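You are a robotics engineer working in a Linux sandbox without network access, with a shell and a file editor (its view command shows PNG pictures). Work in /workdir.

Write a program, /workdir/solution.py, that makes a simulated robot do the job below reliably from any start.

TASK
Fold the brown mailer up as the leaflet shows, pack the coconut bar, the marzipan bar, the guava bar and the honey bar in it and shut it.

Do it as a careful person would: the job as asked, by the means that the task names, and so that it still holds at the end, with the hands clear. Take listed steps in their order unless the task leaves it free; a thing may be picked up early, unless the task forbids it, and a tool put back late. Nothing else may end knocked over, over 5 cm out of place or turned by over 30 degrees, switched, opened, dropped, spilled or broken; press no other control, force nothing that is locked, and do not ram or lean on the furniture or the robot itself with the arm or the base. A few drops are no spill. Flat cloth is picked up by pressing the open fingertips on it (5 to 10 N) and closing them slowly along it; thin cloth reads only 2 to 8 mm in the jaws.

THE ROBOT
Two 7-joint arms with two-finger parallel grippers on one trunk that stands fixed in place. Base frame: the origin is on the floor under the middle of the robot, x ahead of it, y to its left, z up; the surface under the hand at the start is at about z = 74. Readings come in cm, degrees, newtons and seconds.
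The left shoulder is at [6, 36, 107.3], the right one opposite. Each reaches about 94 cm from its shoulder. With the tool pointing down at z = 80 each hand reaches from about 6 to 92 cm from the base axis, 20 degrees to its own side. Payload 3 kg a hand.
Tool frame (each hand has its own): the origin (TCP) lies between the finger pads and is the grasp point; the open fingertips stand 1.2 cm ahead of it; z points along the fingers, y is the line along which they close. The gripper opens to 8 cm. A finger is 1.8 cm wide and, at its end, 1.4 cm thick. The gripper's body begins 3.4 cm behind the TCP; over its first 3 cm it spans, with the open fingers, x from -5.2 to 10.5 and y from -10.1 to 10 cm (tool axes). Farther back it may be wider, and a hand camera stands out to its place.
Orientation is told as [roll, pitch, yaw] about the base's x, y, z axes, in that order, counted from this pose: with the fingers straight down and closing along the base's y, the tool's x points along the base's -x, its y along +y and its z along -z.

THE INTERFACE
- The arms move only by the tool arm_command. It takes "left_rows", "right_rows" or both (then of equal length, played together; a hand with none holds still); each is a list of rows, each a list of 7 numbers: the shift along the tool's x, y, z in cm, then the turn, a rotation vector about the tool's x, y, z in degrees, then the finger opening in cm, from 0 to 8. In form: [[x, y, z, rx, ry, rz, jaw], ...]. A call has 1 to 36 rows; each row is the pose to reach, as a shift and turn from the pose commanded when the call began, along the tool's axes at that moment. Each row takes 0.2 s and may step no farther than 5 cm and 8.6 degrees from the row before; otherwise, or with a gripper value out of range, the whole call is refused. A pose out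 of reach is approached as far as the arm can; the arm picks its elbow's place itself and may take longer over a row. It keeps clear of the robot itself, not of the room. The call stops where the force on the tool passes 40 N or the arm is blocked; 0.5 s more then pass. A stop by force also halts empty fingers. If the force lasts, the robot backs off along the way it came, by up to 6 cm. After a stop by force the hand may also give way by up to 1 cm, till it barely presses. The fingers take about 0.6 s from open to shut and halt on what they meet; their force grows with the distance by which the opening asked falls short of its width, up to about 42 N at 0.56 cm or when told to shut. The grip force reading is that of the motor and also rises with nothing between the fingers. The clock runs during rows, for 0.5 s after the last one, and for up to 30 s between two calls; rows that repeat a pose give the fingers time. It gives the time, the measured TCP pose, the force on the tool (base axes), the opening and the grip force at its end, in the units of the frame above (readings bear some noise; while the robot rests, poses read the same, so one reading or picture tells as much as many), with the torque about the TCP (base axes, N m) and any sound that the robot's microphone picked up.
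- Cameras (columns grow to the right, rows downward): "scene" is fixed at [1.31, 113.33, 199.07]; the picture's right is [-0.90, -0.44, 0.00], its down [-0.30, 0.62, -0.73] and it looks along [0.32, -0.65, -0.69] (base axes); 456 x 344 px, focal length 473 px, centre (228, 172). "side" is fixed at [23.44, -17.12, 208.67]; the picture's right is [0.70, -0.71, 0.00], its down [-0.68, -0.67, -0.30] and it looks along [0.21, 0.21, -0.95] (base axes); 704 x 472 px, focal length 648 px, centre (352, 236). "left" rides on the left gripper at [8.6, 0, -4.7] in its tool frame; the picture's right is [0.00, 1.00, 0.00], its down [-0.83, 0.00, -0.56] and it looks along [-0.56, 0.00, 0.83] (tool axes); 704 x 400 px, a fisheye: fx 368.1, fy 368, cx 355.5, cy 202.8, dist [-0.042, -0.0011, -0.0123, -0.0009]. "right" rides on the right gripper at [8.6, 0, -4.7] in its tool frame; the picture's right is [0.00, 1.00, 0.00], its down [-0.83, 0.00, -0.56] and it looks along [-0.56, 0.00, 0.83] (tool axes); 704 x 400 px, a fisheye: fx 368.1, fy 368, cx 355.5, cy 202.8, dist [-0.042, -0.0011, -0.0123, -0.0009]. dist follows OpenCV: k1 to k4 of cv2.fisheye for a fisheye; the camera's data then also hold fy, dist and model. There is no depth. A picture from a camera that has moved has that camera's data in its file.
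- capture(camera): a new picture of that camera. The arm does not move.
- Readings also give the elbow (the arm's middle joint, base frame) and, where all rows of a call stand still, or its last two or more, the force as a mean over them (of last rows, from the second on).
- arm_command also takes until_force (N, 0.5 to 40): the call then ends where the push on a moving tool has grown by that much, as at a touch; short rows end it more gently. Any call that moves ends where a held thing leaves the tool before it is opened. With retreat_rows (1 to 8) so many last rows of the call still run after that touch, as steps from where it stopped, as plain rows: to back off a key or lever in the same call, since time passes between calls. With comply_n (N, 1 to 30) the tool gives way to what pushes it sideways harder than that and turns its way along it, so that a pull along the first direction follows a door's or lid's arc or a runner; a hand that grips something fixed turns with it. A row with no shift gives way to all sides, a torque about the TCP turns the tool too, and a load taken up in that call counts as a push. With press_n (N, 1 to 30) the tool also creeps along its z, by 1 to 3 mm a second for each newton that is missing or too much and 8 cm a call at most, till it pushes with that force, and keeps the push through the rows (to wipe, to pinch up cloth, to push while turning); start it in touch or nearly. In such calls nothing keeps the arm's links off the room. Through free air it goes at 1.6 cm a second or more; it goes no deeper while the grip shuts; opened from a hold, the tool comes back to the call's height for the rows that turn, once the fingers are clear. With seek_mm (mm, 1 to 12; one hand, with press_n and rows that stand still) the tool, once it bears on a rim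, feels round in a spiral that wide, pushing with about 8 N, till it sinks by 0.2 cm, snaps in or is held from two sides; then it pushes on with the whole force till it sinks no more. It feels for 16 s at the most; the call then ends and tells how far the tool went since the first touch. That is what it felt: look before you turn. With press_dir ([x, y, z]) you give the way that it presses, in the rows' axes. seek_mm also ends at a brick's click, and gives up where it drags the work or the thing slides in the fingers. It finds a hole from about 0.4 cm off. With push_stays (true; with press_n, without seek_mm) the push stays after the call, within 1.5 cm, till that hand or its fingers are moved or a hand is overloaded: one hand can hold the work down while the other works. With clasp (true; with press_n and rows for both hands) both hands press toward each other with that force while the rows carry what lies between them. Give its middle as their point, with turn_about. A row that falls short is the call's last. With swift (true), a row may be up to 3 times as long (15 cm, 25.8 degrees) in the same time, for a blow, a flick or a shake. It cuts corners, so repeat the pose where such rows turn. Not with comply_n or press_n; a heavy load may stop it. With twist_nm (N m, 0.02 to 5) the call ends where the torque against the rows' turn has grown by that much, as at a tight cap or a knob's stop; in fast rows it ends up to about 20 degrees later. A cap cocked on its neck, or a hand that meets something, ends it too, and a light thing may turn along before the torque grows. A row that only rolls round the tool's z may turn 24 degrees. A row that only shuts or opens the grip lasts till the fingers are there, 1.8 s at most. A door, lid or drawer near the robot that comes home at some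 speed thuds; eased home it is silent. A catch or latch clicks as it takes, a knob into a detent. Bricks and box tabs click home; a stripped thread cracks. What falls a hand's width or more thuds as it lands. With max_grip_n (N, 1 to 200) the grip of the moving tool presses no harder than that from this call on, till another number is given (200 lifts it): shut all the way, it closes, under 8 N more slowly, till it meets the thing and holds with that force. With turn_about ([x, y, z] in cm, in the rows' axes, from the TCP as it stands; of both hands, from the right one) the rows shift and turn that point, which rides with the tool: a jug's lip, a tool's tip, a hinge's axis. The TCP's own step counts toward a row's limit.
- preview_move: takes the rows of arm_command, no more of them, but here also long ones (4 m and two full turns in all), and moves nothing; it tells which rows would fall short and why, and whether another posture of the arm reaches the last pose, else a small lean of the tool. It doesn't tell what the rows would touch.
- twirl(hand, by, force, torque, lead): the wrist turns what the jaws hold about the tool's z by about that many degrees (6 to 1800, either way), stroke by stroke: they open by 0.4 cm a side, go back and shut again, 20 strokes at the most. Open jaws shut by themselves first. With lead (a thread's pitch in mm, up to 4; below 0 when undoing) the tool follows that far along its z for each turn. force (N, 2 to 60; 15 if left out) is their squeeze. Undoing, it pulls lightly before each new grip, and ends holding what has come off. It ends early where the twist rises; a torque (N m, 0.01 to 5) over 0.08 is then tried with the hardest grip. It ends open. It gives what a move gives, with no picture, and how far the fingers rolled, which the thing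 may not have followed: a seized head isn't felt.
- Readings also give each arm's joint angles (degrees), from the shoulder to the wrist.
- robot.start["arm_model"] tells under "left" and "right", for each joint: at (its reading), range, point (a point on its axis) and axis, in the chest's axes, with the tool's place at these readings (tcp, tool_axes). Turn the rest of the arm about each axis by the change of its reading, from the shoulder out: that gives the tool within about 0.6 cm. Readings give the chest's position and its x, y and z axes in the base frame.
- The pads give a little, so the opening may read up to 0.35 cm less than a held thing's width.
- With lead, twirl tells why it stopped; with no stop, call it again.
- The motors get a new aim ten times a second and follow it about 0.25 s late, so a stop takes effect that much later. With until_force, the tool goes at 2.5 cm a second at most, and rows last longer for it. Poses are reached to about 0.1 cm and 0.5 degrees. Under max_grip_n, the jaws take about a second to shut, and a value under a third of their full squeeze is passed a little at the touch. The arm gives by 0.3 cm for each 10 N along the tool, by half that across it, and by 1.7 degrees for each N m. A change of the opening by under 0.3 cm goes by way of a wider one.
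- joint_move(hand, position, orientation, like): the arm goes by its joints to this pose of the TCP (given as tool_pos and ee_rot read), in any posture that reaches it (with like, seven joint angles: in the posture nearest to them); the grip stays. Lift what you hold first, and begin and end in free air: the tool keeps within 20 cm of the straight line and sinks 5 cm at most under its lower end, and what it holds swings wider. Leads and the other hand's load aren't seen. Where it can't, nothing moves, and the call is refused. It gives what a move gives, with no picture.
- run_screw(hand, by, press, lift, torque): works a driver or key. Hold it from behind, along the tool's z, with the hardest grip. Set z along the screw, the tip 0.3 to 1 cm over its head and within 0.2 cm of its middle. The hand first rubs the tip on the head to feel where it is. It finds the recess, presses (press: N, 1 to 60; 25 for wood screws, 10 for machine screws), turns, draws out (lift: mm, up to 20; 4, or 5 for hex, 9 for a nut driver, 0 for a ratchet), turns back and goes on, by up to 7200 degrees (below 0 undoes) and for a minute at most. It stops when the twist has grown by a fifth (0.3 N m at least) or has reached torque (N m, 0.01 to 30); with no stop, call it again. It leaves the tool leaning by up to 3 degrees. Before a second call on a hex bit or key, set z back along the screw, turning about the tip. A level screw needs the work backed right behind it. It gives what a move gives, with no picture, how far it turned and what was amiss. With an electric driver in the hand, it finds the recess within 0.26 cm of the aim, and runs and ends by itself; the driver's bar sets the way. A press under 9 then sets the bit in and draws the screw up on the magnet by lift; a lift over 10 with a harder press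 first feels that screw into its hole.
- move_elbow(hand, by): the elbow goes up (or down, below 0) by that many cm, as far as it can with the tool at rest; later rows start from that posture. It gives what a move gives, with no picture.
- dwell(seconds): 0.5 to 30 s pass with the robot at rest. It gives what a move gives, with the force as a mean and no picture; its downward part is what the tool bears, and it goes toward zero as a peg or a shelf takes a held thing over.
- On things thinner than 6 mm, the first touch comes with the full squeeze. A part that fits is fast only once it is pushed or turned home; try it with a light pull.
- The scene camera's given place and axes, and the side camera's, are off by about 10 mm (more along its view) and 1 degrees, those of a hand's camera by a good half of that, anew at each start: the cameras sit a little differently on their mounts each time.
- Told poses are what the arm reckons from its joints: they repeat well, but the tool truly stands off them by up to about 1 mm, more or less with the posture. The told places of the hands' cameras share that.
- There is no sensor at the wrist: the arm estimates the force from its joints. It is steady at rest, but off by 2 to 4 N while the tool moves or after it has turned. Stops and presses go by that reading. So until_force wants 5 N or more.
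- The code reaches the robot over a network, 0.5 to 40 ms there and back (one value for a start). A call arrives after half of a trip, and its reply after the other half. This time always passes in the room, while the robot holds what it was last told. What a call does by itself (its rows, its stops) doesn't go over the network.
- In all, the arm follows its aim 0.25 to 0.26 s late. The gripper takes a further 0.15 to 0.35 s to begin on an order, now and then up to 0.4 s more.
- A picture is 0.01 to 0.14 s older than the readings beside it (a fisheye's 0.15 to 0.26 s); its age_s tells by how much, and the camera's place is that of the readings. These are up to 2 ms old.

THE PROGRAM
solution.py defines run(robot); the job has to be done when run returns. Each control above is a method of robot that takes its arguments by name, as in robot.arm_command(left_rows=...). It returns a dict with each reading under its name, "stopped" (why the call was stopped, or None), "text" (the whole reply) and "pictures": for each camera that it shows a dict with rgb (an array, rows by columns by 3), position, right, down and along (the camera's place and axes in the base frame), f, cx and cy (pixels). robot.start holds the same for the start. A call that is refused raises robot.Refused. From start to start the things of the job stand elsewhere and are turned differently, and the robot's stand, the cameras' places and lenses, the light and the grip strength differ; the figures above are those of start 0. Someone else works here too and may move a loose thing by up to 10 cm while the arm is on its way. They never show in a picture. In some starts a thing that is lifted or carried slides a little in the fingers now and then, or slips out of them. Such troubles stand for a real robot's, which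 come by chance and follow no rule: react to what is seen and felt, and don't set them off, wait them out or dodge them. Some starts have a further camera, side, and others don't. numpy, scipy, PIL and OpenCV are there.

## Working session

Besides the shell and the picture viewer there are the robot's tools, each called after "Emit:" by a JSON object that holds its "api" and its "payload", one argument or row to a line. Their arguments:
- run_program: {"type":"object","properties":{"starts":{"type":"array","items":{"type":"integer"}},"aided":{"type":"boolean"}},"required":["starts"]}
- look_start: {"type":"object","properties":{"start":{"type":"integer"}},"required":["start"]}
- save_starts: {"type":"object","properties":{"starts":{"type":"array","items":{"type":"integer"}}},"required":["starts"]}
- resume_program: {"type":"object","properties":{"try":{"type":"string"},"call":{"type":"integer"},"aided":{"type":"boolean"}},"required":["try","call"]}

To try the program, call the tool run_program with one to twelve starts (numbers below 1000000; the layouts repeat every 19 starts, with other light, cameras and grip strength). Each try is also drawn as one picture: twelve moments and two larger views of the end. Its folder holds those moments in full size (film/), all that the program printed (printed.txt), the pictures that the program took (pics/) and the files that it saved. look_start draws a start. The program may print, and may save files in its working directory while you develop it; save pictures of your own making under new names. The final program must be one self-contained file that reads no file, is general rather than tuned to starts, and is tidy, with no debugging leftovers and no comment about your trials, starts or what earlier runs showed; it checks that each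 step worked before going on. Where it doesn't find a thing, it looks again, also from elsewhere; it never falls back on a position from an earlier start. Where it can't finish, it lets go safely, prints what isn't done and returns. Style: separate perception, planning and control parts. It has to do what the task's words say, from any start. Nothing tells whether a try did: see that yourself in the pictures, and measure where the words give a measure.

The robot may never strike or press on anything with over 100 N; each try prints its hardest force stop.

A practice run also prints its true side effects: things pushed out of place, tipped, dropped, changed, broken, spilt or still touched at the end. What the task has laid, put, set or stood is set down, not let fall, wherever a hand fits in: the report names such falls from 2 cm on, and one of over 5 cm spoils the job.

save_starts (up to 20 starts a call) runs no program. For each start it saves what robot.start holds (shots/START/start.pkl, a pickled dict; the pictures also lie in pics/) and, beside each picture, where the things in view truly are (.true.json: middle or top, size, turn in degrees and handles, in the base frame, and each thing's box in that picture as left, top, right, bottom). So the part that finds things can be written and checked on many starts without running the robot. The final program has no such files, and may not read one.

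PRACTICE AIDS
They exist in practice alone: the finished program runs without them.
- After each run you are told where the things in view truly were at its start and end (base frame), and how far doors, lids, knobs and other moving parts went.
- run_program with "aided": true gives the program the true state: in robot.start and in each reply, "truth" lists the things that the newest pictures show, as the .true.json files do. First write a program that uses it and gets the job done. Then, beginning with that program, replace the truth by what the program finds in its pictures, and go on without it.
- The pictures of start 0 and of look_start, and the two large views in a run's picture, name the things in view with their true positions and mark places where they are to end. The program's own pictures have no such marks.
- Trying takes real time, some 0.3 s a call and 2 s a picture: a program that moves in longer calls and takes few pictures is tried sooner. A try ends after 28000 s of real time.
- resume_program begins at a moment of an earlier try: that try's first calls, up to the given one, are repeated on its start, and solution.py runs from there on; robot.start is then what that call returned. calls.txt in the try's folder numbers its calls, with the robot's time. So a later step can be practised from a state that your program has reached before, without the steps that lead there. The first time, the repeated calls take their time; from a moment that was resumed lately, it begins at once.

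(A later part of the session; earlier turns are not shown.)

```bash
cd /workdir && cat > dev/lib1.py <<'E'
import numpy as np, cv2, json, pickle, builtins, os
from scipy.spatial.transform import Rotation as Rot
def print(*a, **k):
    with open('log.txt', 'a') as f: builtins.print(*a, file=f, **k)
def variant(): return int(os.getcwd().split('start')[-1].split('_')[0]) // 19
R0 = np.diag([-1., 1., -1.])
def rpy2R(rpy): return Rot.from_euler('xyz', rpy, degrees=True).as_matrix() @ R0
def V(*a): return np.array(a, float)
def rv(*a): return Rot.from_rotvec(a, degrees=True).as_matrix()
def cs(a): return V(np.cos(np.radians(a)), np.sin(np.radians(a)))
H = ('left', 'right')
class Halt(Exception): pass
def split(R, h):
    up = -R[:, 2]; ax = np.cross([0, 0, 1], up); s = np.linalg.norm(ax)
    sw = ax / max(s, 1e-9) * np.degrees(np.arctan2(s, up[2]))
    x = rv(*sw).T @ R[:, 0]; psi = np.degrees(np.arctan2(-x[1], -x[0]))
    lo = -180 if h == 'left' else -125
    return V(sw[0], sw[1], (psi - lo) % 360 + lo)
def join(q): return rv(q[0], q[1], 0) @ rv(0, 0, q[2]) @ R0
class Bot:
    def __init__(s, robot):
        s.r = robot; s.last = robot.start; s.cmd = {}; s.n = 0; s.strict = 1
        for h in H: s.sync(h, True)
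    def meas(s, h): return V(*s.last[h + '_tool_pos']), rpy2R(s.last[h + '_ee_rot'])
    def sync(s, h, jaw=False):
        p, R = s.meas(h)
        s.cmd[h] = (p, R, float(np.clip(s.last[h + '_gripper_width'], 0, 8)) if jaw else s.cmd[h][2])
    def snap(s, *cams):
        for c in cams: s.r.capture(camera=c); s.n += 1
    def play(s, paths, **kw):
        n = len(next(iter(paths.values())))
        for i in range(0, n, 36):
            a = {}
            for h, path in paths.items():
                p0, Q, _ = s.cmd[h]
                a[h + '_rows'] = [[*map(float, Q.T @ (p - p0)), *map(float, Rot.from_matrix(Q.T @ R).as_rotvec(degrees=True)), float(j)] for p, R, j in path[i:i + 36]]
            s.last = s.r.arm_command(**a, **kw); s.n += 1
            odd = [l[:150] for l in s.last['text'].split('\n') if not l.startswith(('clock', 'left_', 'right_', 'chest', 'left joints', 'right joints')) and 'stops so far' not in l and 'mean' not in l]
            if odd: print('  !!', s.n, odd)
            for h, path in paths.items():
                s.cmd[h] = path[i:i + 36][-1]
                if 'press_n' in kw or 'comply_n' in kw or any('short' in l and h in l for l in odd): s.sync(h)
            if s.last['stopped']:
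                for h in H: s.sync(h)
                if 'until_force' not in kw and s.strict: raise Halt()
                break
        return s.last
    def go(s, left=None, right=None, v=4., w=8., hold=0, sync=False, **kw):
        tg = {h: (t if isinstance(t, list) else [t]) for h, t in zip(H, (left, right)) if t is not None}
        paths = {h: [] for h in tg}; cur = {h: s.cmd[h] for h in tg}
        for k in range(max(len(t) for t in tg.values())):
            nx = {}; n = 1
            for h in tg:
                t = tuple(tg[h][min(k, len(tg[h]) - 1)]) + (None,) * 3
                nx[h] = tuple(cur[h][i] if t[i] is None else t[i] for i in range(3))
                n = max(n, int(np.ceil(np.linalg.norm(nx[h][0] - cur[h][0]) / v)), int(np.ceil(np.linalg.norm(split(cur[h][1], h) - split(nx[h][1], h)) * 1.1 / w)))
            for h in tg:
                a, b = cur[h], nx[h]; qa, qb = split(a[1], h), split(b[1], h)
                for i in range(1, n + 1):
                    f = i / n
                    paths[h].append((a[0] + (b[0] - a[0]) * f, join(qa + (qb - qa) * f), a[2] + (b[2] - a[2]) * f))
            cur = nx
        for h in tg: paths[h] += [paths[h][-1]] * (hold or 2 * sync)
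        r = s.play(paths, **kw)
        if sync:
            for h in tg: s.sync(h)
        return r
    def up(s, h, dz, jaw=None, dx=0, dy=0): return (s.cmd[h][0] + V(dx, dy, dz), None, jaw)
SHORT = {'front wall':'F','back wall':'B','lid':'L','tuck flap':'T','left front ear':'lfe','right front ear':'rfe','left back ear':'lbe','right back ear':'rbe','left outer wall':'lo','right outer wall':'ro','left wall top':'lt','right wall top':'rt','left inner wall':'li','right inner wall':'ri','left lid wing':'lw','right lid wing':'rw'}
def tr(r): return {t['name']: t for t in r.get('truth', [])}
def angles(r): return {SHORT[n[13:]]: t['now'] for n, t in tr(r).items() if 'now' in t}
class Frame:
    def __init__(s, x, y, yaw, z=74.): s.o = V(x, y, z); s.R = rv(0, 0, yaw); s.yaw = yaw
    def p(s, *a): return s.o + s.R @ V(*a)
    def inv(s, p): return s.R.T @ (V(*p) - s.o)
    def at(s, p, az, lean=(0, 0), pt=(0, 0), jaw=None):
        R = s.R @ rv(-lean[1], lean[0], 0) @ rv(0, 0, az) @ np.diag([1., -1, -1])
        return (s.p(*p) - R @ V(pt[0], pt[1], 1.2), R, jaw)
def true_frame(r):
    t = tr(r); m = t['brown mailer']; ys = [m['yaw']]
    for n, off in (('front wall', 0), ('back wall', 0), ('lid', 0), ('tuck flap', 0), ('left outer wall', 90), ('right outer wall', 90), ('left inner wall', 90), ('right inner wall', 90)):
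        if 'brown mailer ' + n in t:
            a = t['brown mailer ' + n]['axis']; ys.append(m['yaw'] + (np.degrees(np.arctan2(a[1], a[0])) + off - m['yaw'] + 90) % 180 - 90)
    return Frame(m['centre'][0], m['centre'][1], np.mean(ys))
def rep(b, F, tag='', hs=H):
    r = b.last; m = tr(r).get('brown mailer', {})
    s = ' '.join(f"{h[0]}f{np.round(F.R.T@V(*r[h+'_force'])).astype(int).tolist()}j{r[h+'_gripper_width']:.2f}" for h in hs)
    c = np.round(F.inv(m['centre']) - V(0, 0, .1), 1).tolist() if m else ''
    print(f"#{b.n}", tag, f"{s}|{c}".replace(', ', ','), f"y{m.get('yaw', 0) - F.yaw:.0f} t{m.get('tilt')}|", ' '.join(f'{k}={v:.0f}' for k, v in sorted(angles(r).items()) if abs(v) > .6))
def run(robot):
    try: main(robot)
    except Halt:
        print('HALT'); robot.capture(camera='left'); robot.capture(camera='right')
E
cat > dev/s1.py <<'E'
def drag(b, goal):
    for it in range(6):
        F = true_frame(b.last); c = F.p(0, 1.5, 0); g = goal.p(0, 1.5, 0)
        turn = (goal.yaw - F.yaw + 180) % 360 - 180
        if abs(turn) < 2.5 and np.linalg.norm(g - c) < .7: return
        turn = np.clip(turn, -60, 60)
        def pair(f, z):
            G = Frame(*(c + (g - c) * f)[:2], -90 + turn * (f - .5))
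            return dict(left=G.at((-10, 0, z), -180, (-15, 0), (.9, 0), 0), right=G.at((10, 0, z), 0, (15, 0), (.9, 0), 0))
        def seq(*ps): return {h: [p[h] for p in ps] for h in H}
        b.go(**seq(pair(0, 8), pair(0, 1.5)), sync=True)
        b.go(**pair(0, -.1), v=.5, hold=2); rep(b, goal, 'press')
        b.go(**seq(*[pair(f, -.1) for f in np.linspace(0, 1, 7)[1:]]), v=.8, w=4); rep(b, goal, 'dragged')
        b.go(**pair(1, 8))
def front(b):
    F = true_frame(b.last)
    hold = lambda z, y=0: F.at((0, y, z), 90, (0, 22), (.9, 0), 4)
    def lift(a, r=4.0):
        p = V(-5.15, .15) + r * cs(180 - a) + .15 * cs(270 - a)
        return F.at((0, *p), -90, (0, -32), (-.9, 0), 4)
    def tip(y, z): return F.at((0, y, z), -90, (0, -32), (-.9, 0), 4)
    b.go(left=F.at((-22, -8, 12), -90), right=F.at((14, 4, 12), 90, (0, 22)))
    b.go(left=tip(-11.5, 8), right=hold(8, 3))
    b.go(left=tip(-11, -1.6), right=hold(1.5), sync=True)
    b.go(right=hold(-.65), v=.5, hold=2); rep(b, F, 'hold')
    def edge(a, d):
        e = V(-5.15, .15) + 4.85 * cs(180 - a) + .15 * cs(270 - a)
        return tip(*(e + d * cs(-58)))
    b.go(left=edge(0, 1.9), v=.5)
    for A in ([5, 10, 15], [20, 30, 40], [50, 60, 70, 80, 90, 100]):
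        b.go(left=[edge(a, 1.9 - a / 100) for a in A], v=.6); rep(b, F, A[-1])
    b.snap('left', 'right')
    b.go(left=[edge(a, .9) for a in (80, 60, 45)] + [tip(-10, 3), tip(-12, 8)], v=1.5); rep(b, F, 'rel')
    b.go(right=hold(8, 3)); b.go(left=F.at((-20, -8, 14), -90), right=F.at((22, 4, 14), 0), sync=True); rep(b, F, 'end')
E
cat > dev/m.py <<'E'
def main(robot):
    b = Bot(robot)
    drag(b, Frame(34.3 + 7.3, 2, -90)); front(b)
E
cat dev/lib1.py dev/s1.py dev/m.py > solution.py
```

```text
(no output)
```

Emit:
{"api": "run_program", "payload": {
  "starts": [0],
  "aided": true
}}

```text
start 0: the program ran to its end; ended at 41 s after 21 calls; force stops 0; side effects: none; picture: runs/010_start0/film.png
truly, at the start (base frame, cm): brown mailer middle [46.9, 6.9, 74.1], turned -70.0 degrees; coconut bar middle [59.1, 29.3, 74.8], turned 174.0 degrees; brown mailer inside top [47.3, 7.1, 74.3], turned -70.0 degrees; marzipan bar middle [47.0, 33.0, 74.8], turned 114.0 degrees; guava bar middle [51.0, -27.0, 74.8], turned 122.0 degrees; honey bar middle [74.7, -16.6, 74.8], turned -131.0 degrees; brown mailer left back ear middle [49.8, 20.5, 74.1], turned to 0.0 degrees (shut 90.0, open 0.0); brown mailer left lid wing middle [57.5, 22.0, 74.1], turned to 0.0 degrees (shut 90.0, open 0.0); brown mailer left inner wall middle [40.7, 23.6, 74.1], turned to 0.0 degrees (shut 90.0, open 0.0); brown mailer left wall top middle [41.6, 21.1, 74.1], turned to 0.0 degrees (shut 90.0, open 0.0); brown mailer left outer wall middle [42.6, 18.5, 74.1], turned to -0.0 degrees (shut 90.0, open 0.0); brown mailer right inner wall middle [53.1, -9.7, 74.1], turned to 0.0 degrees (shut 90.0, open 0.0); brown mailer right wall top middle [52.2, -7.2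, 74.1], turned to 0.0 degrees (shut 90.0, open 0.0); brown mailer left front ear middle [35.8, 15.3, 74.1], turned to -0.0 degrees (shut 90.0, open 0.0); brown mailer back wall middle [54.0, 9.6, 74.1], turned to -0.0 degrees (shut 90.0, open 0.0); brown mailer lid middle [61.0, 12.2, 74.1], turned to -0.0 degrees (shut 90.0, open 0.0)
truly, at the end (base frame, cm): brown mailer middle [42.3, 2.3, 74.2], turned -88.0 degrees; coconut bar middle [59.1, 29.3, 74.8], turned 174.0 degrees; brown mailer inside top [42.7, 2.3, 74.3], turned -88.0 degrees; marzipan bar middle [47.0, 33.0, 74.8], turned 114.0 degrees; guava bar middle [51.0, -27.0, 74.8], turned 122.0 degrees; honey bar middle [74.7, -16.6, 74.8], turned -131.0 degrees; brown mailer left front ear middle [35.3, 13.8, 76.0], turned to 0.0 degrees (shut 90.0, open 0.0); brown mailer right inner wall middle [42.9, -15.5, 74.2], turned to 0.0 degrees (shut 90.0, open 0.0); brown mailer right wall top middle [42.8, -12.8, 74.2], turned to 0.0 degrees (shut 90.0, open 0.0); brown mailer left inner wall middle [41.8, 20.1, 74.2], turned to 0.0 degrees (shut 90.0, open 0.0); brown mailer left wall top middle [41.8, 17.4, 74.2], turned to 0.0 degrees (shut 90.0, open 0.0); brown mailer right outer wall middle [42.7, -10.0, 74.2], turned to 0.0 degrees (shut 90.0, open 0.0); brown mailer right back ear middle [50.1, -9.2, 74.2], turned to 0.1 degrees (shut 90.0, open 0.0); brown mailer left outer wall middle [41.9, 14.6, 74.2], turned to 0.4 degrees (shut 90.0, open 0.0); brown mailer right front ear middle [36.0, -9.6, 76.0], turned to 0.1 degrees (shut 90.0, open 0.0); brown mailer right lid wing middle [57.8, -7.7, 74.2], turned to 0.1 degrees (shut 90.0, open 0.0)
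truly, parts that move: brown mailer left back ear turns from 90 (shut) to 0 (open) degrees: 0 at the start, 0 to 0.3 on the way, 0.3 at the end; brown mailer left lid wing turns from 90 (shut) to 0 (open) degrees: 0 at the start, 0 to 0 on the way, 0 at the end; brown mailer left inner wall turns from 90 (shut) to 0 (open) degrees: 0 at the start, 0 to 0 on the way, 0 at the end; brown mailer left wall top turns from 90 (shut) to 0 (open) degrees: 0 at the start, 0 to 0 on the way, 0 at the end; brown mailer left outer wall turns from 90 (shut) to 0 (open) degrees: -0 at the start, -0 to 0.4 on the way, 0.4 at the end; brown mailer right inner wall turns from 90 (shut) to 0 (open) degrees: 0 at the start, 0 to 0 on the way, 0 at the end; brown mailer right wall top turns from 90 (shut) to 0 (open) degrees: 0 at the start, 0 to 0 on the way, 0 at the end; brown mailer left front ear turns from 90 (shut) to 0 (open) degrees: -0 at the start, -0 to -0 on the way, 0 at the end
```

```bash
cd /workdir && cat runs/010_start0/log.txt; ls runs/010_start0/film runs/010_start0/pics | tr '\n' ' '
```

```text
#2 press lf[-2,-3,13]j0.00 rf[4,-2,11]j0.00|[-4.9,5.3,-0.0] y20 t0| 
#3 dragged lf[-4,-1,14]j0.00 rf[0,5,10]j0.00|[-0.6,1.6,-0.0] y5 t0| 
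#6 press lf[0,-4,12]j0.00 rf[1,-1,10]j0.00|[-0.6,1.5,-0.0] y5 t0| 
#7 dragged lf[-3,1,10]j0.00 rf[0,6,7]j0.00|[-0.1,0.4,-0.0] y2 t0| 
#12 hold lf[0,0,1]j4.05 rf[8,-4,28]j4.00|[-0.1,0.0,-0.0] y0 t0| 
#14 15 lf[2,-2,-4]j4.05 rf[6,-2,26]j4.00|[-0.1,0.1,-0.0] y0 t0| F=12
#15 40 lf[-1,-3,-4]j4.05 rf[5,-2,25]j4.00|[-0.2,0.2,-0.0] y0 t0| F=37
#16 100 lf[1,-5,-1]j4.05 rf[3,1,23]j3.98|[-0.2,0.3,-0.0] y0 t0| F=102
#19 rel lf[0,-1,1]j4.05 rf[3,1,22]j3.98|[-0.2,0.3,-0.0] y0 t0| F=50
#21 end lf[1,1,0]j4.05 rf[0,1,1]j4.00|[-0.2,0.3,0.1] y0 t0| 
runs/010_start0/film: 00_0s.png 01_6s.png 02_6s.png 03_11s.png 04_16s.png 05_16s.png 06_23s.png 07_23s.png 08_29s.png 09_36s.png 10_36s.png 11_41s.png  runs/010_start0/pics: 000_left.json 000_left.png 000_right.json 000_right.png 000_scene.json 000_scene.png 000_side.json 000_side.png 022_left.json 022_left.png 023_right.json 023_right.png 
```

View /workdir/runs/010_start0/film.png

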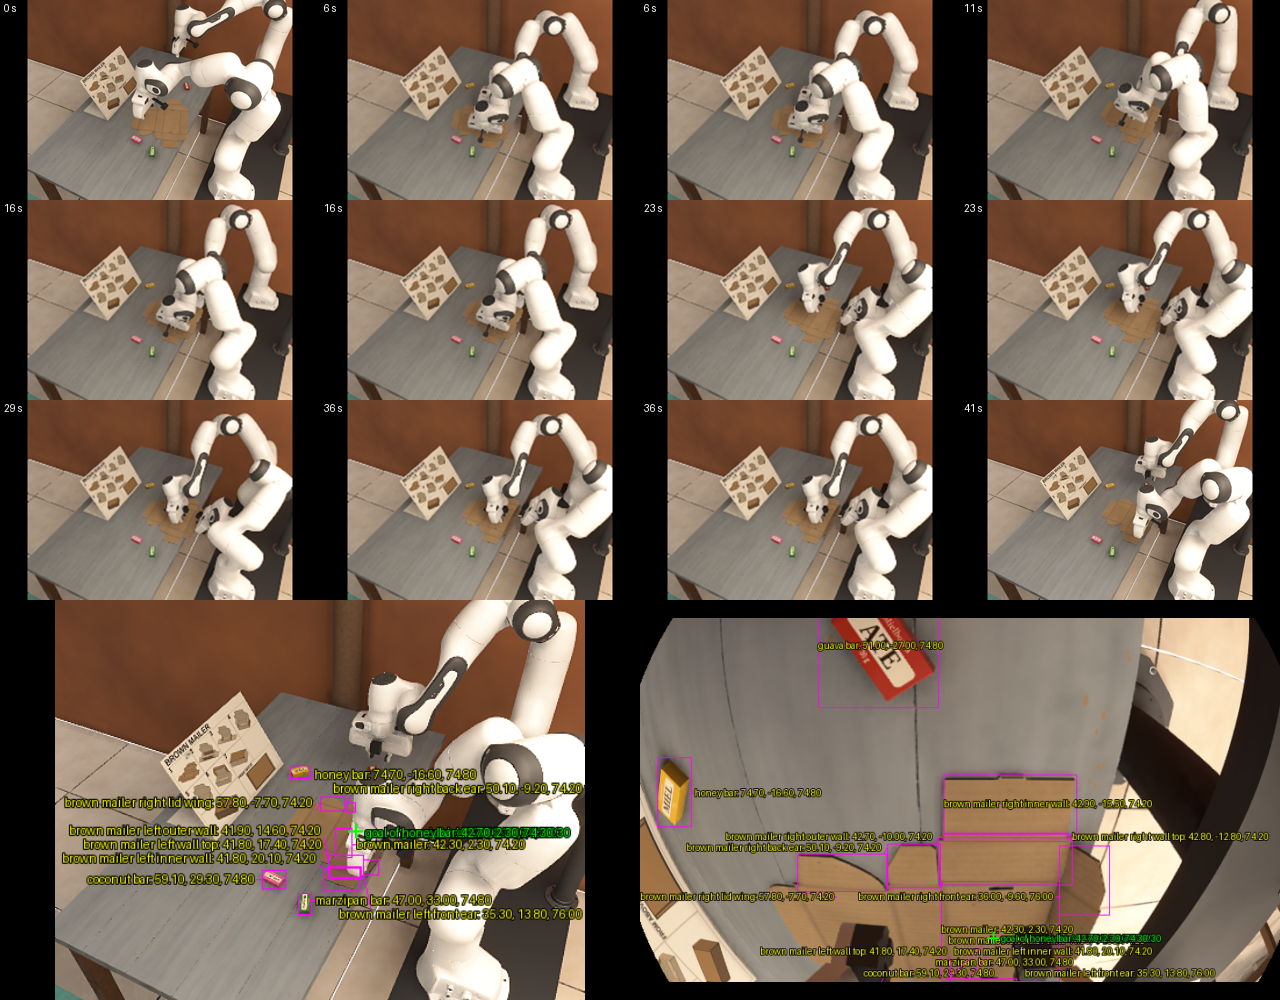

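```bash
cd /workdir && cat > dev/s2.py <<'E'
def wall_grip(F, s, x, z=.42, jaw=0, lean=0, pitch=0, dz=0):
    # hand on side s (-1 left) gripping the front wall; pitch leans the hand toward the robot about the F hinge
    p, R, j = F.at((x, -5.15, z), 0 if s > 0 else -180, (s * lean, 0), (.9, 0) if lean else (0, 0), jaw)
    Q = rv(*(F.R[:, 0] * pitch)); o = F.p(0, -5.15, .15)
    return (o + Q @ (p - o) + V(0, 0, dz), Q @ R, j)
def back(b, W):
    F = true_frame(b.last); x = -3
    b.go(left=[F.at((-10, -8, 14), -180, jaw=5), wall_grip(F, -1, x, 10, 5, pitch=27)], sync=True)
    b.go(left=wall_grip(F, -1, x, 2.6, 5, pitch=27), v=2)
    b.go(left=(None, None, 0), hold=3, max_grip_n=200); rep(b, F, 'grip')
    b.go(left=[wall_grip(F, -1, x, 2.6, 0, pitch=a) for a in (18, 9, 0)], w=4); rep(b, F, 'upright')
    b.go(left=(None, None, .7), hold=2); rep(b, F, 'ease')
    b.go(left=wall_grip(F, -1, x, .3, .7), v=.5, hold=2); rep(b, F, 'deep')
    b.go(left=(None, None, 0), hold=3); rep(b, F, 'grip')
    F = W
    b.go(left=[b.up('left', 3), wall_grip(F, -1, x, dz=3)], v=1.5); rep(b, F, 'lifted')
    def lid(a):
        r = np.interp(a, [0, 90, 140, 165], [15.8, 15.5, 15.5, 5.6])
        d = np.interp(a, [0, 60, 90], [2., 2., 0])
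        e = V(np.interp(a, [60, 90, 130], [8.2, 7.0, 2]), *(V(5.15, .15) + r * cs(a) + .15 * cs(a - 90)))
        f = np.clip((a - 95) / 45, 0, 1)
        return F.at(e - d * V(.53, 0, .85), 90 * f, (32 * (1 - f), 0), (-.9, 1.4), 0)
    def off(p, *d): return (p[0] + F.R @ V(*d), p[1], p[2])
    b.go(right=[off(lid(11), 8, 4, 8), off(lid(11), 3, 4, 0)], sync=True); b.snap('right')
    b.go(right=[off(lid(11), 3, 0, 0), lid(11)], v=1); rep(b, F, 'under')
    b.go(left=wall_grip(F, -1, x, .1), v=.7); rep(b, F, 'down')
    for A in ([20, 30, 40], [50, 60, 70, 80, 86]):
        b.go(right=[lid(a) for a in A], v=1.5); rep(b, F, A[-1])
    b.snap('right')
    b.go(right=[lid(a) for a in (80, 70, 60, 50, 40, 30)], v=3); rep(b, F, 'rel')
    b.go(left=(None, None, 2), hold=1); b.go(left=[wall_grip(F, -1, x, 2.6, 4, pitch=15), wall_grip(F, -1, x, 9, 5, pitch=25)], v=1.5); rep(b, F, 'let go')
    F = true_frame(b.last)
    hold = lambda z: F.at((-18.3, 0, z), -180, (-22, 0), (.9, 0), 5.5)
    b.go(left=[hold(9), hold(1.5)], sync=True); b.go(left=hold(-.6), v=.5, hold=1)
    for A in ([40, 50, 60, 70, 80, 90], [100, 110, 120, 130, 140], [150, 160, 165], [170], [175], [178]):
        b.go(right=[lid(a) for a in A], v=2 if A[0] < 150 else 1); rep(b, F, A[-1])
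    b.snap('left')
    b.go(right=[lid(a) for a in (165, 150, 140, 130, 120, 110, 100, 90, 80, 70)], v=3); rep(b, F, 'rel')
    b.go(right=[b.up('right', 4, dy=-10), F.at((24, 0, 18), 0)], left=[hold(6), F.at((-24, 0, 16), -180)], sync=True); rep(b, F, 'end')
E
cat > dev/m.py <<'E'
def main(robot):
    b = Bot(robot)
    back(b, Frame(45, 2, -90))
E
cat dev/lib1.py dev/s2.py dev/m.py > solution.py
```

```text
(no output)
```

Emit:
{"api": "resume_program", "payload": {
  "try": "010_start0",
  "call": 21,
  "aided": true
}}

```text
start 0: the program ran to its end; ended at 55 s after 8 calls; force stops 1, the hardest at 48 N; side effects: parcel front is still touched; picture: runs/011_start0/film.png
truly, at the start (base frame, cm): brown mailer middle [46.9, 6.9, 74.1], turned -70.0 degrees; coconut bar middle [59.1, 29.3, 74.8], turned 174.0 degrees; brown mailer inside top [47.3, 7.1, 74.3], turned -70.0 degrees; marzipan bar middle [47.0, 33.0, 74.8], turned 114.0 degrees; guava bar middle [51.0, -27.0, 74.8], turned 122.0 degrees; honey bar middle [74.7, -16.6, 74.8], turned -131.0 degrees; brown mailer left back ear middle [49.8, 20.5, 74.1], turned to 0.0 degrees (shut 90.0, open 0.0); brown mailer left lid wing middle [57.5, 22.0, 74.1], turned to 0.0 degrees (shut 90.0, open 0.0); brown mailer left inner wall middle [40.7, 23.6, 74.1], turned to 0.0 degrees (shut 90.0, open 0.0); brown mailer left wall top middle [41.6, 21.1, 74.1], turned to 0.0 degrees (shut 90.0, open 0.0); brown mailer left outer wall middle [42.6, 18.5, 74.1], turned to -0.0 degrees (shut 90.0, open 0.0); brown mailer right inner wall middle [53.1, -9.7, 74.1], turned to 0.0 degrees (shut 90.0, open 0.0); brown mailer right wall top middle [52.2, -7.2, 74.1], turned to 0.0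 degrees (shut 90.0, open 0.0); brown mailer left front ear middle [35.8, 15.3, 74.1], turned to -0.0 degrees (shut 90.0, open 0.0); brown mailer back wall middle [54.0, 9.6, 74.1], turned to -0.0 degrees (shut 90.0, open 0.0); brown mailer lid middle [61.0, 12.2, 74.1], turned to -0.0 degrees (shut 90.0, open 0.0)
truly, at the end (base frame, cm): brown mailer middle [44.3, 2.4, 74.1], turned -88.0 degrees; coconut bar middle [59.1, 29.3, 74.8], turned 174.0 degrees; brown mailer inside top [44.7, 2.4, 74.3], turned -88.0 degrees; marzipan bar middle [47.0, 33.0, 74.8], turned 114.0 degrees; guava bar middle [51.0, -27.0, 74.8], turned 122.0 degrees; honey bar middle [74.7, -16.6, 74.8], turned -131.0 degrees; brown mailer front wall middle [38.0, 2.2, 76.3], turned to 60.8 degrees (shut 90.0, open 0.0); brown mailer left front ear middle [37.7, 13.9, 76.2], turned to 0.0 degrees (shut 90.0, open 0.0); brown mailer left outer wall middle [43.9, 14.7, 74.2], turned to 0.3 degrees (shut 90.0, open 0.0); brown mailer right front ear middle [38.4, -9.5, 76.2], turned to 0.1 degrees (shut 90.0, open 0.0); brown mailer left wall top middle [43.8, 17.4, 74.2], turned to 0.0 degrees (shut 90.0, open 0.0); brown mailer back wall middle [51.9, 2.6, 74.2], turned to 0.0 degrees (shut 90.0, open 0.0); brown mailer right inner wall middle [44.9, -15.4, 74.2], turned to 0.0 degrees (shut 90.0, open 0.0); brown mailer right wall top middle [44.8, -12.7, 74.2], turned to 0.0 degrees (shut 90.0, open 0.0); brown mailer left inner wall middle [43.7, 20.1, 74.2], turned to 0.0 degrees (shut 90.0, open 0.0); brown mailer right outer wall middle [44.7, -9.9, 74.2], turned to 0.1 degrees (shut 90.0, open 0.0)
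truly, parts that move: brown mailer left back ear turns from 90 (shut) to 0 (open) degrees: 0 at the start, 0 to 0.3 on the way, 0.3 at the end; brown mailer left lid wing turns from 90 (shut) to 0 (open) degrees: 0 at the start, 0 to 0 on the way, 0 at the end; brown mailer left inner wall turns from 90 (shut) to 0 (open) degrees: 0 at the start, 0 to 0 on the way, 0 at the end; brown mailer left wall top turns from 90 (shut) to 0 (open) degrees: 0 at the start, 0 to 0 on the way, 0 at the end; brown mailer left outer wall turns from 90 (shut) to 0 (open) degrees: -0 at the start, -0 to 0.4 on the way, 0.3 at the end; brown mailer right inner wall turns from 90 (shut) to 0 (open) degrees: 0 at the start, 0 to 0 on the way, 0 at the end; brown mailer right wall top turns from 90 (shut) to 0 (open) degrees: 0 at the start, 0 to 0 on the way, 0 at the end; brown mailer left front ear turns from 90 (shut) to 0 (open) degrees: -0 at the start, -0 to -0 on the way, 0 at the end
```

```bash
cd /workdir && d=$(ls -d runs/* | tail -1); echo $d; cat $d/log.txt; ls $d/pics | grep png | tr '\n' ' '
```

```text
runs/011_start0
#3 grip lf[-1,0,10]j0.26 rf[2,2,2]j4.00|[0.0,0.4,-0.0] y0 t0| F=62
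#4 upright lf[-2,-2,11]j0.26 rf[2,3,1]j4.00|[0.0,0.2,-0.0] y0 t0| F=89
#5 ease lf[-1,1,7]j0.92 rf[1,1,1]j4.00|[0.1,2.2,-0.0] y-1 t0| F=60
  !! 6 ['stopped in row 4 (left hand): the force on the tool passed its limit at 48 N (the readings are from after the stop); the commanded pose is now the mea']
HALT
037_left.png 038_right.png 
```

```bash
cd /workdir && python - <<'E'
s=open('dev/s2.py').read()
a=s.index("    b.go(left=[F.at((-10, -8, 14)"); e=s.index("    F = W")
s=s[:a]+"""    b.go(left=[F.at((-10, -8, 14), -180, jaw=8), F.at((x, -7.2, 7), -180)], sync=True)
    b.go(left=F.at((x, -7.2, .55), -180), v=1.5, hold=1); rep(b, F, 'down')
    b.go(left=[F.at((x, -7.2, .55), -180, jaw=4.6), wall_grip(F, -1, x, .55, 0)], v=.3, hold=3); rep(b, F, 'grip')
"""+s[e:]
s=s.replace("wall_grip(F, -1, x, .1)","wall_grip(F, -1, x, .3)")
s=s.replace("b.go(left=(None, None, 2), hold=1); b.go(left=[wall_grip(F, -1, x, 2.6, 4, pitch=15), wall_grip(F, -1, x, 9, 5, pitch=25)], v=1.5)","b.go(left=wall_grip(F, -1, x, .6, 8), hold=3); b.go(left=[F.at((x, -7.2, 1), -180), F.at((x, -7.2, 9), -180)], v=1.5)")
open('dev/s2.py','w').write(s)
E
cat > dev/last.sh <<'E'
cd /workdir; n=$(ls runs | tail -1 | cut -d_ -f1); for d in runs/${n}_*; do echo $d; cat $d/log.txt; grep -A12 Traceback $d/printed.txt; ls $d/pics | grep png | grep -v ^000 | tr '\n' ' '; echo; done; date
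E
cat dev/lib1.py dev/s2.py dev/m.py > solution.py
```

```text
(no output)
```

Emit:
{"api": "resume_program", "payload": {
  "try": "010_start0",
  "call": 21,
  "aided": true
}}

```text
start 0: the program ran to its end; ended at 59 s after 10 calls; force stops 1, the hardest at 40 N; side effects: parcel front is still touched; picture: runs/012_start0/film.png
truly, at the start (base frame, cm): brown mailer middle [46.9, 6.9, 74.1], turned -70.0 degrees; coconut bar middle [59.1, 29.3, 74.8], turned 174.0 degrees; brown mailer inside top [47.3, 7.1, 74.3], turned -70.0 degrees; marzipan bar middle [47.0, 33.0, 74.8], turned 114.0 degrees; guava bar middle [51.0, -27.0, 74.8], turned 122.0 degrees; honey bar middle [74.7, -16.6, 74.8], turned -131.0 degrees; brown mailer left back ear middle [49.8, 20.5, 74.1], turned to 0.0 degrees (shut 90.0, open 0.0); brown mailer left lid wing middle [57.5, 22.0, 74.1], turned to 0.0 degrees (shut 90.0, open 0.0); brown mailer left inner wall middle [40.7, 23.6, 74.1], turned to 0.0 degrees (shut 90.0, open 0.0); brown mailer left wall top middle [41.6, 21.1, 74.1], turned to 0.0 degrees (shut 90.0, open 0.0); brown mailer left outer wall middle [42.6, 18.5, 74.1], turned to -0.0 degrees (shut 90.0, open 0.0); brown mailer right inner wall middle [53.1, -9.7, 74.1], turned to 0.0 degrees (shut 90.0, open 0.0); brown mailer right wall top middle [52.2, -7.2, 74.1], turned to 0.0 degrees (shut 90.0, open 0.0); brown mailer left front ear middle [35.8, 15.3, 74.1], turned to -0.0 degrees (shut 90.0, open 0.0); brown mailer back wall middle [54.0, 9.6, 74.1], turned to -0.0 degrees (shut 90.0, open 0.0); brown mailer lid middle [61.0, 12.2, 74.1], turned to -0.0 degrees (shut 90.0, open 0.0)
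truly, at the end (base frame, cm): brown mailer middle [45.1, 2.0, 74.2], turned -90.0 degrees; coconut bar middle [59.1, 29.3, 74.8], turned 174.0 degrees; brown mailer inside top [45.5, 2.0, 74.3], turned -90.0 degrees; marzipan bar middle [47.0, 33.0, 74.8], turned 114.0 degrees; honey bar middle [74.7, -16.6, 74.8], turned -131.0 degrees; brown mailer front wall middle [39.9, 2.0, 76.6], turned to 89.1 degrees (shut 90.0, open 0.0); brown mailer right lid wing middle [60.3, -8.4, 74.2], turned to 0.1 degrees (shut 90.0, open 0.0); brown mailer left front ear middle [39.9, 13.7, 76.5], turned to 0.0 degrees (shut 90.0, open 0.0); brown mailer tuck flap middle [67.2, 2.0, 74.2], turned to 0.6 degrees (shut 90.0, open 0.0); brown mailer left outer wall middle [45.1, 14.3, 74.2], turned to 0.3 degrees (shut 90.0, open 0.0); brown mailer lid middle [60.2, 2.0, 74.2], turned to 0.3 degrees (shut 90.0, open 0.0); brown mailer back wall middle [52.7, 2.0, 74.2], turned to 0.2 degrees (shut 90.0, open 0.0); brown mailer left wall top middle [45.1, 17.1, 74.2], turned to 0.0 degrees (shut 90.0, open 0.0); brown mailer right front ear middle [40.0, -9.7, 76.5], turned to 0.1 degrees (shut 90.0, open 0.0); brown mailer right back ear middle [52.6, -9.7, 74.2], turned to 0.1 degrees (shut 90.0, open 0.0); brown mailer left back ear middle [52.6, 13.7, 74.2], turned to 0.3 degrees (shut 90.0, open 0.0)
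truly, parts that move: brown mailer left back ear turns from 90 (shut) to 0 (open) degrees: 0 at the start, 0 to 0.3 on the way, 0.3 at the end; brown mailer left lid wing turns from 90 (shut) to 0 (open) degrees: 0 at the start, 0 to 0 on the way, 0 at the end; brown mailer left inner wall turns from 90 (shut) to 0 (open) degrees: 0 at the start, 0 to 0 on the way, 0 at the end; brown mailer left wall top turns from 90 (shut) to 0 (open) degrees: 0 at the start, 0 to 0 on the way, 0 at the end; brown mailer left outer wall turns from 90 (shut) to 0 (open) degrees: -0 at the start, -0 to 0.4 on the way, 0.3 at the end; brown mailer right inner wall turns from 90 (shut) to 0 (open) degrees: 0 at the start, 0 to 0 on the way, 0 at the end; brown mailer right wall top turns from 90 (shut) to 0 (open) degrees: 0 at the start, 0 to 0 on the way, 0 at the end; brown mailer left front ear turns from 90 (shut) to 0 (open) degrees: -0 at the start, -0 to -0 on the way, 0 at the end
```

```bash
sh /workdir/dev/last.sh
```

```text
runs/012_start0
#2 down lf[0,-1,2]j7.74 rf[2,3,2]j4.00|[0.0,0.0,0.1] y0 t0| F=50
#3 grip lf[1,-3,4]j0.55 rf[2,3,1]j4.00|[0.0,0.2,-0.0] y0 t0| F=81
#4 lifted lf[-1,-1,2]j0.26 rf[2,2,1]j4.00|[0.0,0.0,1.9] y0 t11| B=5 F=78
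#7 under lf[0,-1,1]j0.26 rf[3,1,1]j0.00|[0.0,0.0,1.9] y0 t11| B=5 F=79 L=4
  !! 8 ['stopped in row 5 (left hand): the force on the tool passed its limit at 40 N (the readings are from after the stop); the commanded pose is now the mea']
HALT
037_right.png 041_left.png 042_right.png 
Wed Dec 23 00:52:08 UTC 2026
```

```bash
cd /workdir && cat > dev/s2.py <<'E'
def wall_grip(F, s, x, z=.6, jaw=0, lean=0, pitch=0, dz=0):
    # hand on side s (-1 left) gripping the front wall; pitch leans the hand toward the robot about the F hinge
    p, R, j = F.at((x, -5.15, z), 0 if s > 0 else -180, (s * lean, 0), (.9, 0) if lean else (0, 0), jaw)
    Q = rv(*(F.R[:, 0] * pitch)); o = F.p(0, -5.15, .15)
    return (o + Q @ (p - o) + V(0, 0, dz), Q @ R, j)
def back1(b, W):
    F = true_frame(b.last); x = -2.5
    b.go(left=[F.at((-10, -8, 14), -180, jaw=8), F.at((x, -7.2, 7), -180)], sync=True)
    b.go(left=F.at((x, -7.2, .6), -180), v=1.5, hold=1); rep(b, F, 'down')
    b.go(left=[F.at((x, -7.2, .6), -180, jaw=3), wall_grip(F, -1, x)], v=.5, hold=5); rep(b, F, 'grip')
    F = W
    b.go(left=[wall_grip(F, -1, x, dz=.5), wall_grip(F, -1, x, dz=4, pitch=10), wall_grip(F, -1, x, dz=10, pitch=45)], v=1.5, w=5); rep(b, F, 'lifted')
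    def wing(a, out=0):
        d = np.interp(a, [0, 60, 90], [2., 2., 0])
        e = V(np.interp(a, [60, 90], [12.5, 11.0]) + out, *(V(5.15, .15) + np.interp(a, [14, 30], [11, 11.5]) * cs(a) + .15 * cs(a - 90)))
        return F.at(e - d * V(.53, 0, .85), 0, (32, 0), (-.9, 1.4), 0)
    def off(p, *d): return (p[0] + F.R @ V(*d), p[1], p[2])
    b.go(right=[off(wing(15), 8, 0, 10), off(wing(15), 3, 0, 1)], sync=True); b.snap('right')
    b.go(right=[wing(15, 3), wing(15)], v=1); rep(b, F, 'under')
    b.go(left=[wall_grip(F, -1, x, dz=4, pitch=10), wall_grip(F, -1, x, dz=.6)], v=1, w=5); rep(b, F, 'down')
    b.go(left=wall_grip(F, -1, x, dz=-.2), v=.2); rep(b, F, 'down')
    for A in ([20, 30, 40], [50, 60, 70, 80, 90]):
        b.go(right=[wing(a) for a in A], v=1.5); rep(b, F, A[-1])
    b.snap('right')
    b.go(right=[wing(a) for a in (80, 70, 60, 50, 40, 30)] + [wing(30, 6)], v=3); rep(b, F, 'rel')
    b.go(left=wall_grip(F, -1, x, .6, 8), hold=5); b.go(left=[F.at((x, -7.2, 1), -180), F.at((x, -7.2, 9), -180)], v=1.5, sync=True); rep(b, F, 'let go')
def back2(b):
    F = true_frame(b.last)
    def lid(a, out=0):
        r = np.interp(a, [0, 90, 140, 165], [15.8, 15.5, 15.5, 5.6])
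        d = np.interp(a, [0, 60, 90], [2., 2., 0])
        e = V(np.interp(a, [60, 90, 130], [8.2, 7.0, 2]) + out, *(V(5.15, .15) + r * cs(a) + .15 * cs(a - 90)))
        f = np.clip((a - 95) / 45, 0, 1)
        return F.at(e - d * V(.53, 0, .85), 90 * f, (32 * (1 - f), 0), (-.9, 1.4), 0)
    hold = lambda z: F.at((-18.3, 0, z), -180, (-22, 0), (.9, 0), 5.5)
    b.go(left=[hold(9), hold(1.5)], right=[lid(25, 9), lid(25, 3)], sync=True); b.go(left=hold(-.6), v=.4, hold=1)
    for A in ([25, 40, 50, 60, 70, 80, 90], [100, 110, 120, 130, 140], [150, 160, 165], [170], [175], [178]):
        b.go(right=[lid(a) for a in A], v=2 if A[0] < 150 else 1); rep(b, F, A[-1])
    b.snap('left')
    b.go(right=[lid(a) for a in (165, 150, 140, 130, 120, 110, 100, 90, 80, 70)], v=3); rep(b, F, 'rel')
    b.go(right=[b.up('right', 4, dy=-10), F.at((24, 0, 18), 0)], left=[hold(6), F.at((-24, 0, 16), -180)], sync=True); rep(b, F, 'end')
E
cat > dev/m.py <<'E'
def main(robot):
    b = Bot(robot)
    back1(b, Frame(45, 2, -90)); back2(b)
E
cat dev/lib1.py dev/s2.py dev/m.py > solution.py
```

```text
(no output)
```

Emit:
{"api": "resume_program", "payload": {
  "try": "010_start0",
  "call": 21,
  "aided": true
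}}

```text
start 0: the program ran to its end; ended at 97 s after 26 calls; force stops 0; side effects: none; picture: runs/013_start0/film.png
truly, at the start (base frame, cm): brown mailer middle [46.9, 6.9, 74.1], turned -70.0 degrees; coconut bar middle [59.1, 29.3, 74.8], turned 174.0 degrees; brown mailer inside top [47.3, 7.1, 74.3], turned -70.0 degrees; marzipan bar middle [47.0, 33.0, 74.8], turned 114.0 degrees; guava bar middle [51.0, -27.0, 74.8], turned 122.0 degrees; honey bar middle [74.7, -16.6, 74.8], turned -131.0 degrees; brown mailer left back ear middle [49.8, 20.5, 74.1], turned to 0.0 degrees (shut 90.0, open 0.0); brown mailer left lid wing middle [57.5, 22.0, 74.1], turned to 0.0 degrees (shut 90.0, open 0.0); brown mailer left inner wall middle [40.7, 23.6, 74.1], turned to 0.0 degrees (shut 90.0, open 0.0); brown mailer left wall top middle [41.6, 21.1, 74.1], turned to 0.0 degrees (shut 90.0, open 0.0); brown mailer left outer wall middle [42.6, 18.5, 74.1], turned to -0.0 degrees (shut 90.0, open 0.0); brown mailer right inner wall middle [53.1, -9.7, 74.1], turned to 0.0 degrees (shut 90.0, open 0.0); brown mailer right wall top middle [52.2, -7.2, 74.1], turned to 0.0 degrees (shut 90.0, open 0.0); brown mailer left front ear middle [35.8, 15.3, 74.1], turned to -0.0 degrees (shut 90.0, open 0.0); brown mailer back wall middle [54.0, 9.6, 74.1], turned to -0.0 degrees (shut 90.0, open 0.0); brown mailer lid middle [61.0, 12.2, 74.1], turned to -0.0 degrees (shut 90.0, open 0.0)
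truly, at the end (base frame, cm): brown mailer middle [45.2, 1.9, 74.2], turned -90.0 degrees; coconut bar middle [59.1, 29.3, 74.8], turned 174.0 degrees; brown mailer inside top [45.6, 1.9, 74.3], turned -90.0 degrees; marzipan bar middle [47.0, 33.0, 74.8], turned 114.0 degrees; guava bar middle [51.0, -27.0, 74.8], turned 122.0 degrees; honey bar middle [74.7, -16.6, 74.8], turned -131.0 degrees; brown mailer left inner wall middle [45.1, 19.7, 74.2], turned to 0.2 degrees (shut 90.0, open 0.0); brown mailer left wall top middle [45.1, 17.0, 74.2], turned to -0.2 degrees (shut 90.0, open 0.0); brown mailer right inner wall middle [45.2, -15.9, 74.2], turned to 0.0 degrees (shut 90.0, open 0.0); brown mailer left front ear middle [38.7, 13.6, 76.1], turned to -0.1 degrees (shut 90.0, open 0.0); brown mailer left outer wall middle [45.1, 14.2, 74.2], turned to -0.0 degrees (shut 90.0, open 0.0); brown mailer right wall top middle [45.2, -13.2, 74.2], turned to 0.0 degrees (shut 90.0, open 0.0); brown mailer right front ear middle [38.7, -9.8, 76.1], turned to 0.1 degrees (shut 90.0, open 0.0); brown mailer left back ear middle [52.6, 13.6, 74.2], turned to 0.3 degrees (shut 90.0, open 0.0); brown mailer right outer wall middle [45.2, -10.4, 74.2], turned to 0.5 degrees (shut 90.0, open 0.0); brown mailer right back ear middle [52.7, -9.7, 74.6], turned to 10.8 degrees (shut 90.0, open 0.0)
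truly, parts that move: brown mailer left back ear turns from 90 (shut) to 0 (open) degrees: 0 at the start, 0 to 0.3 on the way, 0.3 at the end; brown mailer left lid wing turns from 90 (shut) to 0 (open) degrees: 0 at the start, 0 to 0.1 on the way, 0.1 at the end; brown mailer left inner wall turns from 90 (shut) to 0 (open) degrees: 0 at the start, 0 to 0.3 on the way, 0.2 at the end; brown mailer left wall top turns from 90 (shut) to 0 (open) degrees: 0 at the start, -0.2 to 0 on the way, -0.2 at the end; brown mailer left outer wall turns from 90 (shut) to 0 (open) degrees: -0 at the start, -0.1 to 2.2 on the way, -0 at the end; brown mailer right inner wall turns from 90 (shut) to 0 (open) degrees: 0 at the start, 0 to 0 on the way, 0 at the end; brown mailer right wall top turns from 90 (shut) to 0 (open) degrees: 0 at the start, 0 to 0 on the way, 0 at the end; brown mailer left front ear turns from 90 (shut) to 0 (open) degrees: -0 at the start, -0.1 to -0 on the way, -0.1 at the end
```

```bash
sh /workdir/dev/last.sh
```

```text
runs/013_start0
#2 down lf[0,-1,3]j7.74 rf[2,2,1]j4.00|[0.0,0.0,0.1] y0 t0| F=50
#3 grip lf[1,-2,4]j0.37 rf[1,3,0]j4.00|[0.1,0.2,-0.0] y0 t0| F=86
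#4 lifted lf[0,-1,2]j0.26 rf[0,0,0]j4.00|[0.1,0.1,8.9] y0 t12| F=33
#7 under lf[-1,-2,2]j0.26 rf[4,3,0]j0.00|[0.0,0.0,8.9] y0 t13| F=33 L=1
#8 down lf[-2,-2,3]j0.26 rf[4,2,0]j0.00|[0.0,0.1,0.8] y1 t2| B=3 F=92 L=1 rbe=11 rw=6
#9 down lf[-4,-4,11]j0.26 rf[3,2,0]j0.00|[0.0,0.2,0.3] y1 t3| B=4 F=93 L=2 lo=1 rbe=11 rw=7
#10 40 lf[-3,-3,10]j0.26 rf[4,5,1]j0.00|[0.0,0.0,1.2] y1 t13| B=7 F=102 L=4 lo=2 rbe=11 rw=13
#11 90 lf[0,-2,9]j0.26 rf[-1,4,1]j0.00|[0.1,0.2,-0.0] y0 t0| F=90 lo=1 rbe=11 rw=19
#13 rel lf[-1,-2,9]j0.26 rf[-1,2,0]j0.00|[0.1,0.2,-0.0] y0 t0| F=90 lo=1 rbe=11 rw=19
#15 let go lf[0,-1,2]j8.01 rf[0,1,1]j0.00|[0.1,0.2,0.1] y0 t0| F=56 lo=1 rbe=11 rw=19
#18 90 lf[0,-3,29]j5.52 rf[1,3,1]j0.00|[0.0,0.0,0.1] y0 t0| rbe=11 rw=19
#19 140 lf[1,-4,28]j5.52 rf[2,4,1]j0.00|[0.0,0.0,0.1] y0 t0| F=56
#20 165 lf[0,-4,29]j5.52 rf[1,2,-2]j0.00|[0.0,0.0,0.1] y0 t0| F=56 rbe=11
#21 170 lf[0,-4,28]j5.52 rf[2,2,0]j0.00|[0.0,0.0,0.1] y0 t0| F=56 rbe=11
#22 175 lf[0,-4,29]j5.52 rf[1,1,1]j0.00|[0.0,0.0,0.1] y0 t0| F=56 rbe=11
#23 178 lf[0,-4,29]j5.52 rf[0,1,1]j0.00|[0.0,0.0,0.1] y0 t0| F=56 rbe=11
#25 rel lf[0,-5,30]j5.52 rf[0,1,2]j0.00|[0.0,0.0,0.1] y0 t0| rbe=11 rw=19
#26 end lf[-1,-1,3]j5.50 rf[3,1,1]j0.00|[0.0,0.0,0.1] y0 t0| rbe=11
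038_right.png 045_right.png 061_left.png 
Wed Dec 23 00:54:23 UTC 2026
```

```bash
cd /workdir && cat > dev/s2.py <<'E'
def wall_grip(F, s, x, z=.6, jaw=0, lean=0, pitch=0, dz=0, y=-5.15):
    # hand on side s (-1 left) gripping the front wall; pitch leans the hand toward the robot about the F hinge
    p, R, j = F.at((x, y, z), 0 if s > 0 else -180, (s * lean, 0), (.9, 0) if lean else (0, 0), jaw)
    Q = rv(*(F.R[:, 0] * pitch)); o = F.p(0, -5.15, .15)
    return (o + Q @ (p - o) + V(0, 0, dz), Q @ R, j)
def back1(b, W):
    F = true_frame(b.last); x = 2.5
    g = lambda **k: wall_grip(F, 1, x, **k)
    b.go(left=F.at((-26, 4, 16), -90, jaw=0), right=[F.at((10, -8, 14), 0, jaw=8), g(z=7, y=-7.2, jaw=8)], sync=True)
    b.go(right=g(y=-7.2, jaw=8), v=1.5, hold=1)
    b.go(right=[g(y=-7.2, jaw=3), g()], v=.5, hold=5); rep(b, F, 'grip')
    F = W
    b.go(right=[g(dz=.5), g(dz=4, pitch=10), g(dz=12, pitch=45)], v=1.5, w=5); rep(b, F, 'lifted')
    def lid(a, out=0, dz=0):
        r = np.interp(a, [0, 90, 140, 165], [16, 15.5, 15.5, 5.6])
        d = np.interp(a, [7, 20, 60, 90], [.6, 2.6, 2.6, 0])
        e = V(np.interp(a, [95, 130], [-6.2, 2]) - out, *(V(5.15, .15 + dz) + r * cs(a) + .15 * cs(a - 90)))
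        f = np.clip((a - 95) / 45, 0, 1)
        return F.at(e - d * V(0, 0, .64), -90 * f, (-48 * (1 - f), 10 * f), (.9, 1.4), 0)
    b.go(left=[lid(7, 14, 12), lid(7, 10, 1)], sync=True); b.snap('left')
    b.go(left=[lid(7)], v=1.5); rep(b, F, 'under')
    b.go(right=[g(dz=4, pitch=10), g(dz=.6)], v=1.5, w=5)
    b.go(right=g(dz=-.2), v=.2); rep(b, F, 'down')
    for A in ([20, 30, 40], [50, 60, 70, 80, 88]):
        b.go(left=[lid(a) for a in A], v=1.5); rep(b, F, A[-1])
    b.snap('left')
    b.go(left=[lid(a) for a in (80, 70, 60, 50, 40, 30)], v=3); rep(b, F, 'rel')
    b.go(right=g(jaw=8), hold=5); b.go(right=[g(z=1, y=-7.2, jaw=8), g(z=9, y=-7.2, jaw=8)], v=1.5, sync=True); rep(b, F, 'let go')
    F = true_frame(b.last)
    hold = lambda z: F.at((18.3, 0, z), 0, (22, 0), (.9, 0), 5.5)
    b.go(right=[hold(9), hold(1.5)], sync=True); b.go(right=hold(-.5), v=.4, hold=1)
    for A in ([40, 50, 60, 70, 80, 90], [100, 110, 120, 130, 140], [150, 160, 165], [170], [175], [178]):
        b.go(left=[lid(a) for a in A], v=2 if A[0] < 150 else 1); rep(b, F, A[-1])
    b.snap('right')
    b.go(left=[lid(a) for a in (165, 150, 140, 130, 120, 110, 100, 90, 80, 70)], v=3); rep(b, F, 'rel')
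    b.go(left=[lid(70, 10), F.at((-24, 0, 18), -90)], right=[hold(6), F.at((24, 0, 16), 0)], sync=True); b.snap('side'); b.go(left=(None,)); rep(b, F, 'end')
E
cat > dev/m.py <<'E'
def main(robot):
    b = Bot(robot)
    back1(b, Frame(45, 2, -90))
E
cat dev/lib1.py dev/s2.py dev/m.py > solution.py
```

```text
(no output)
```

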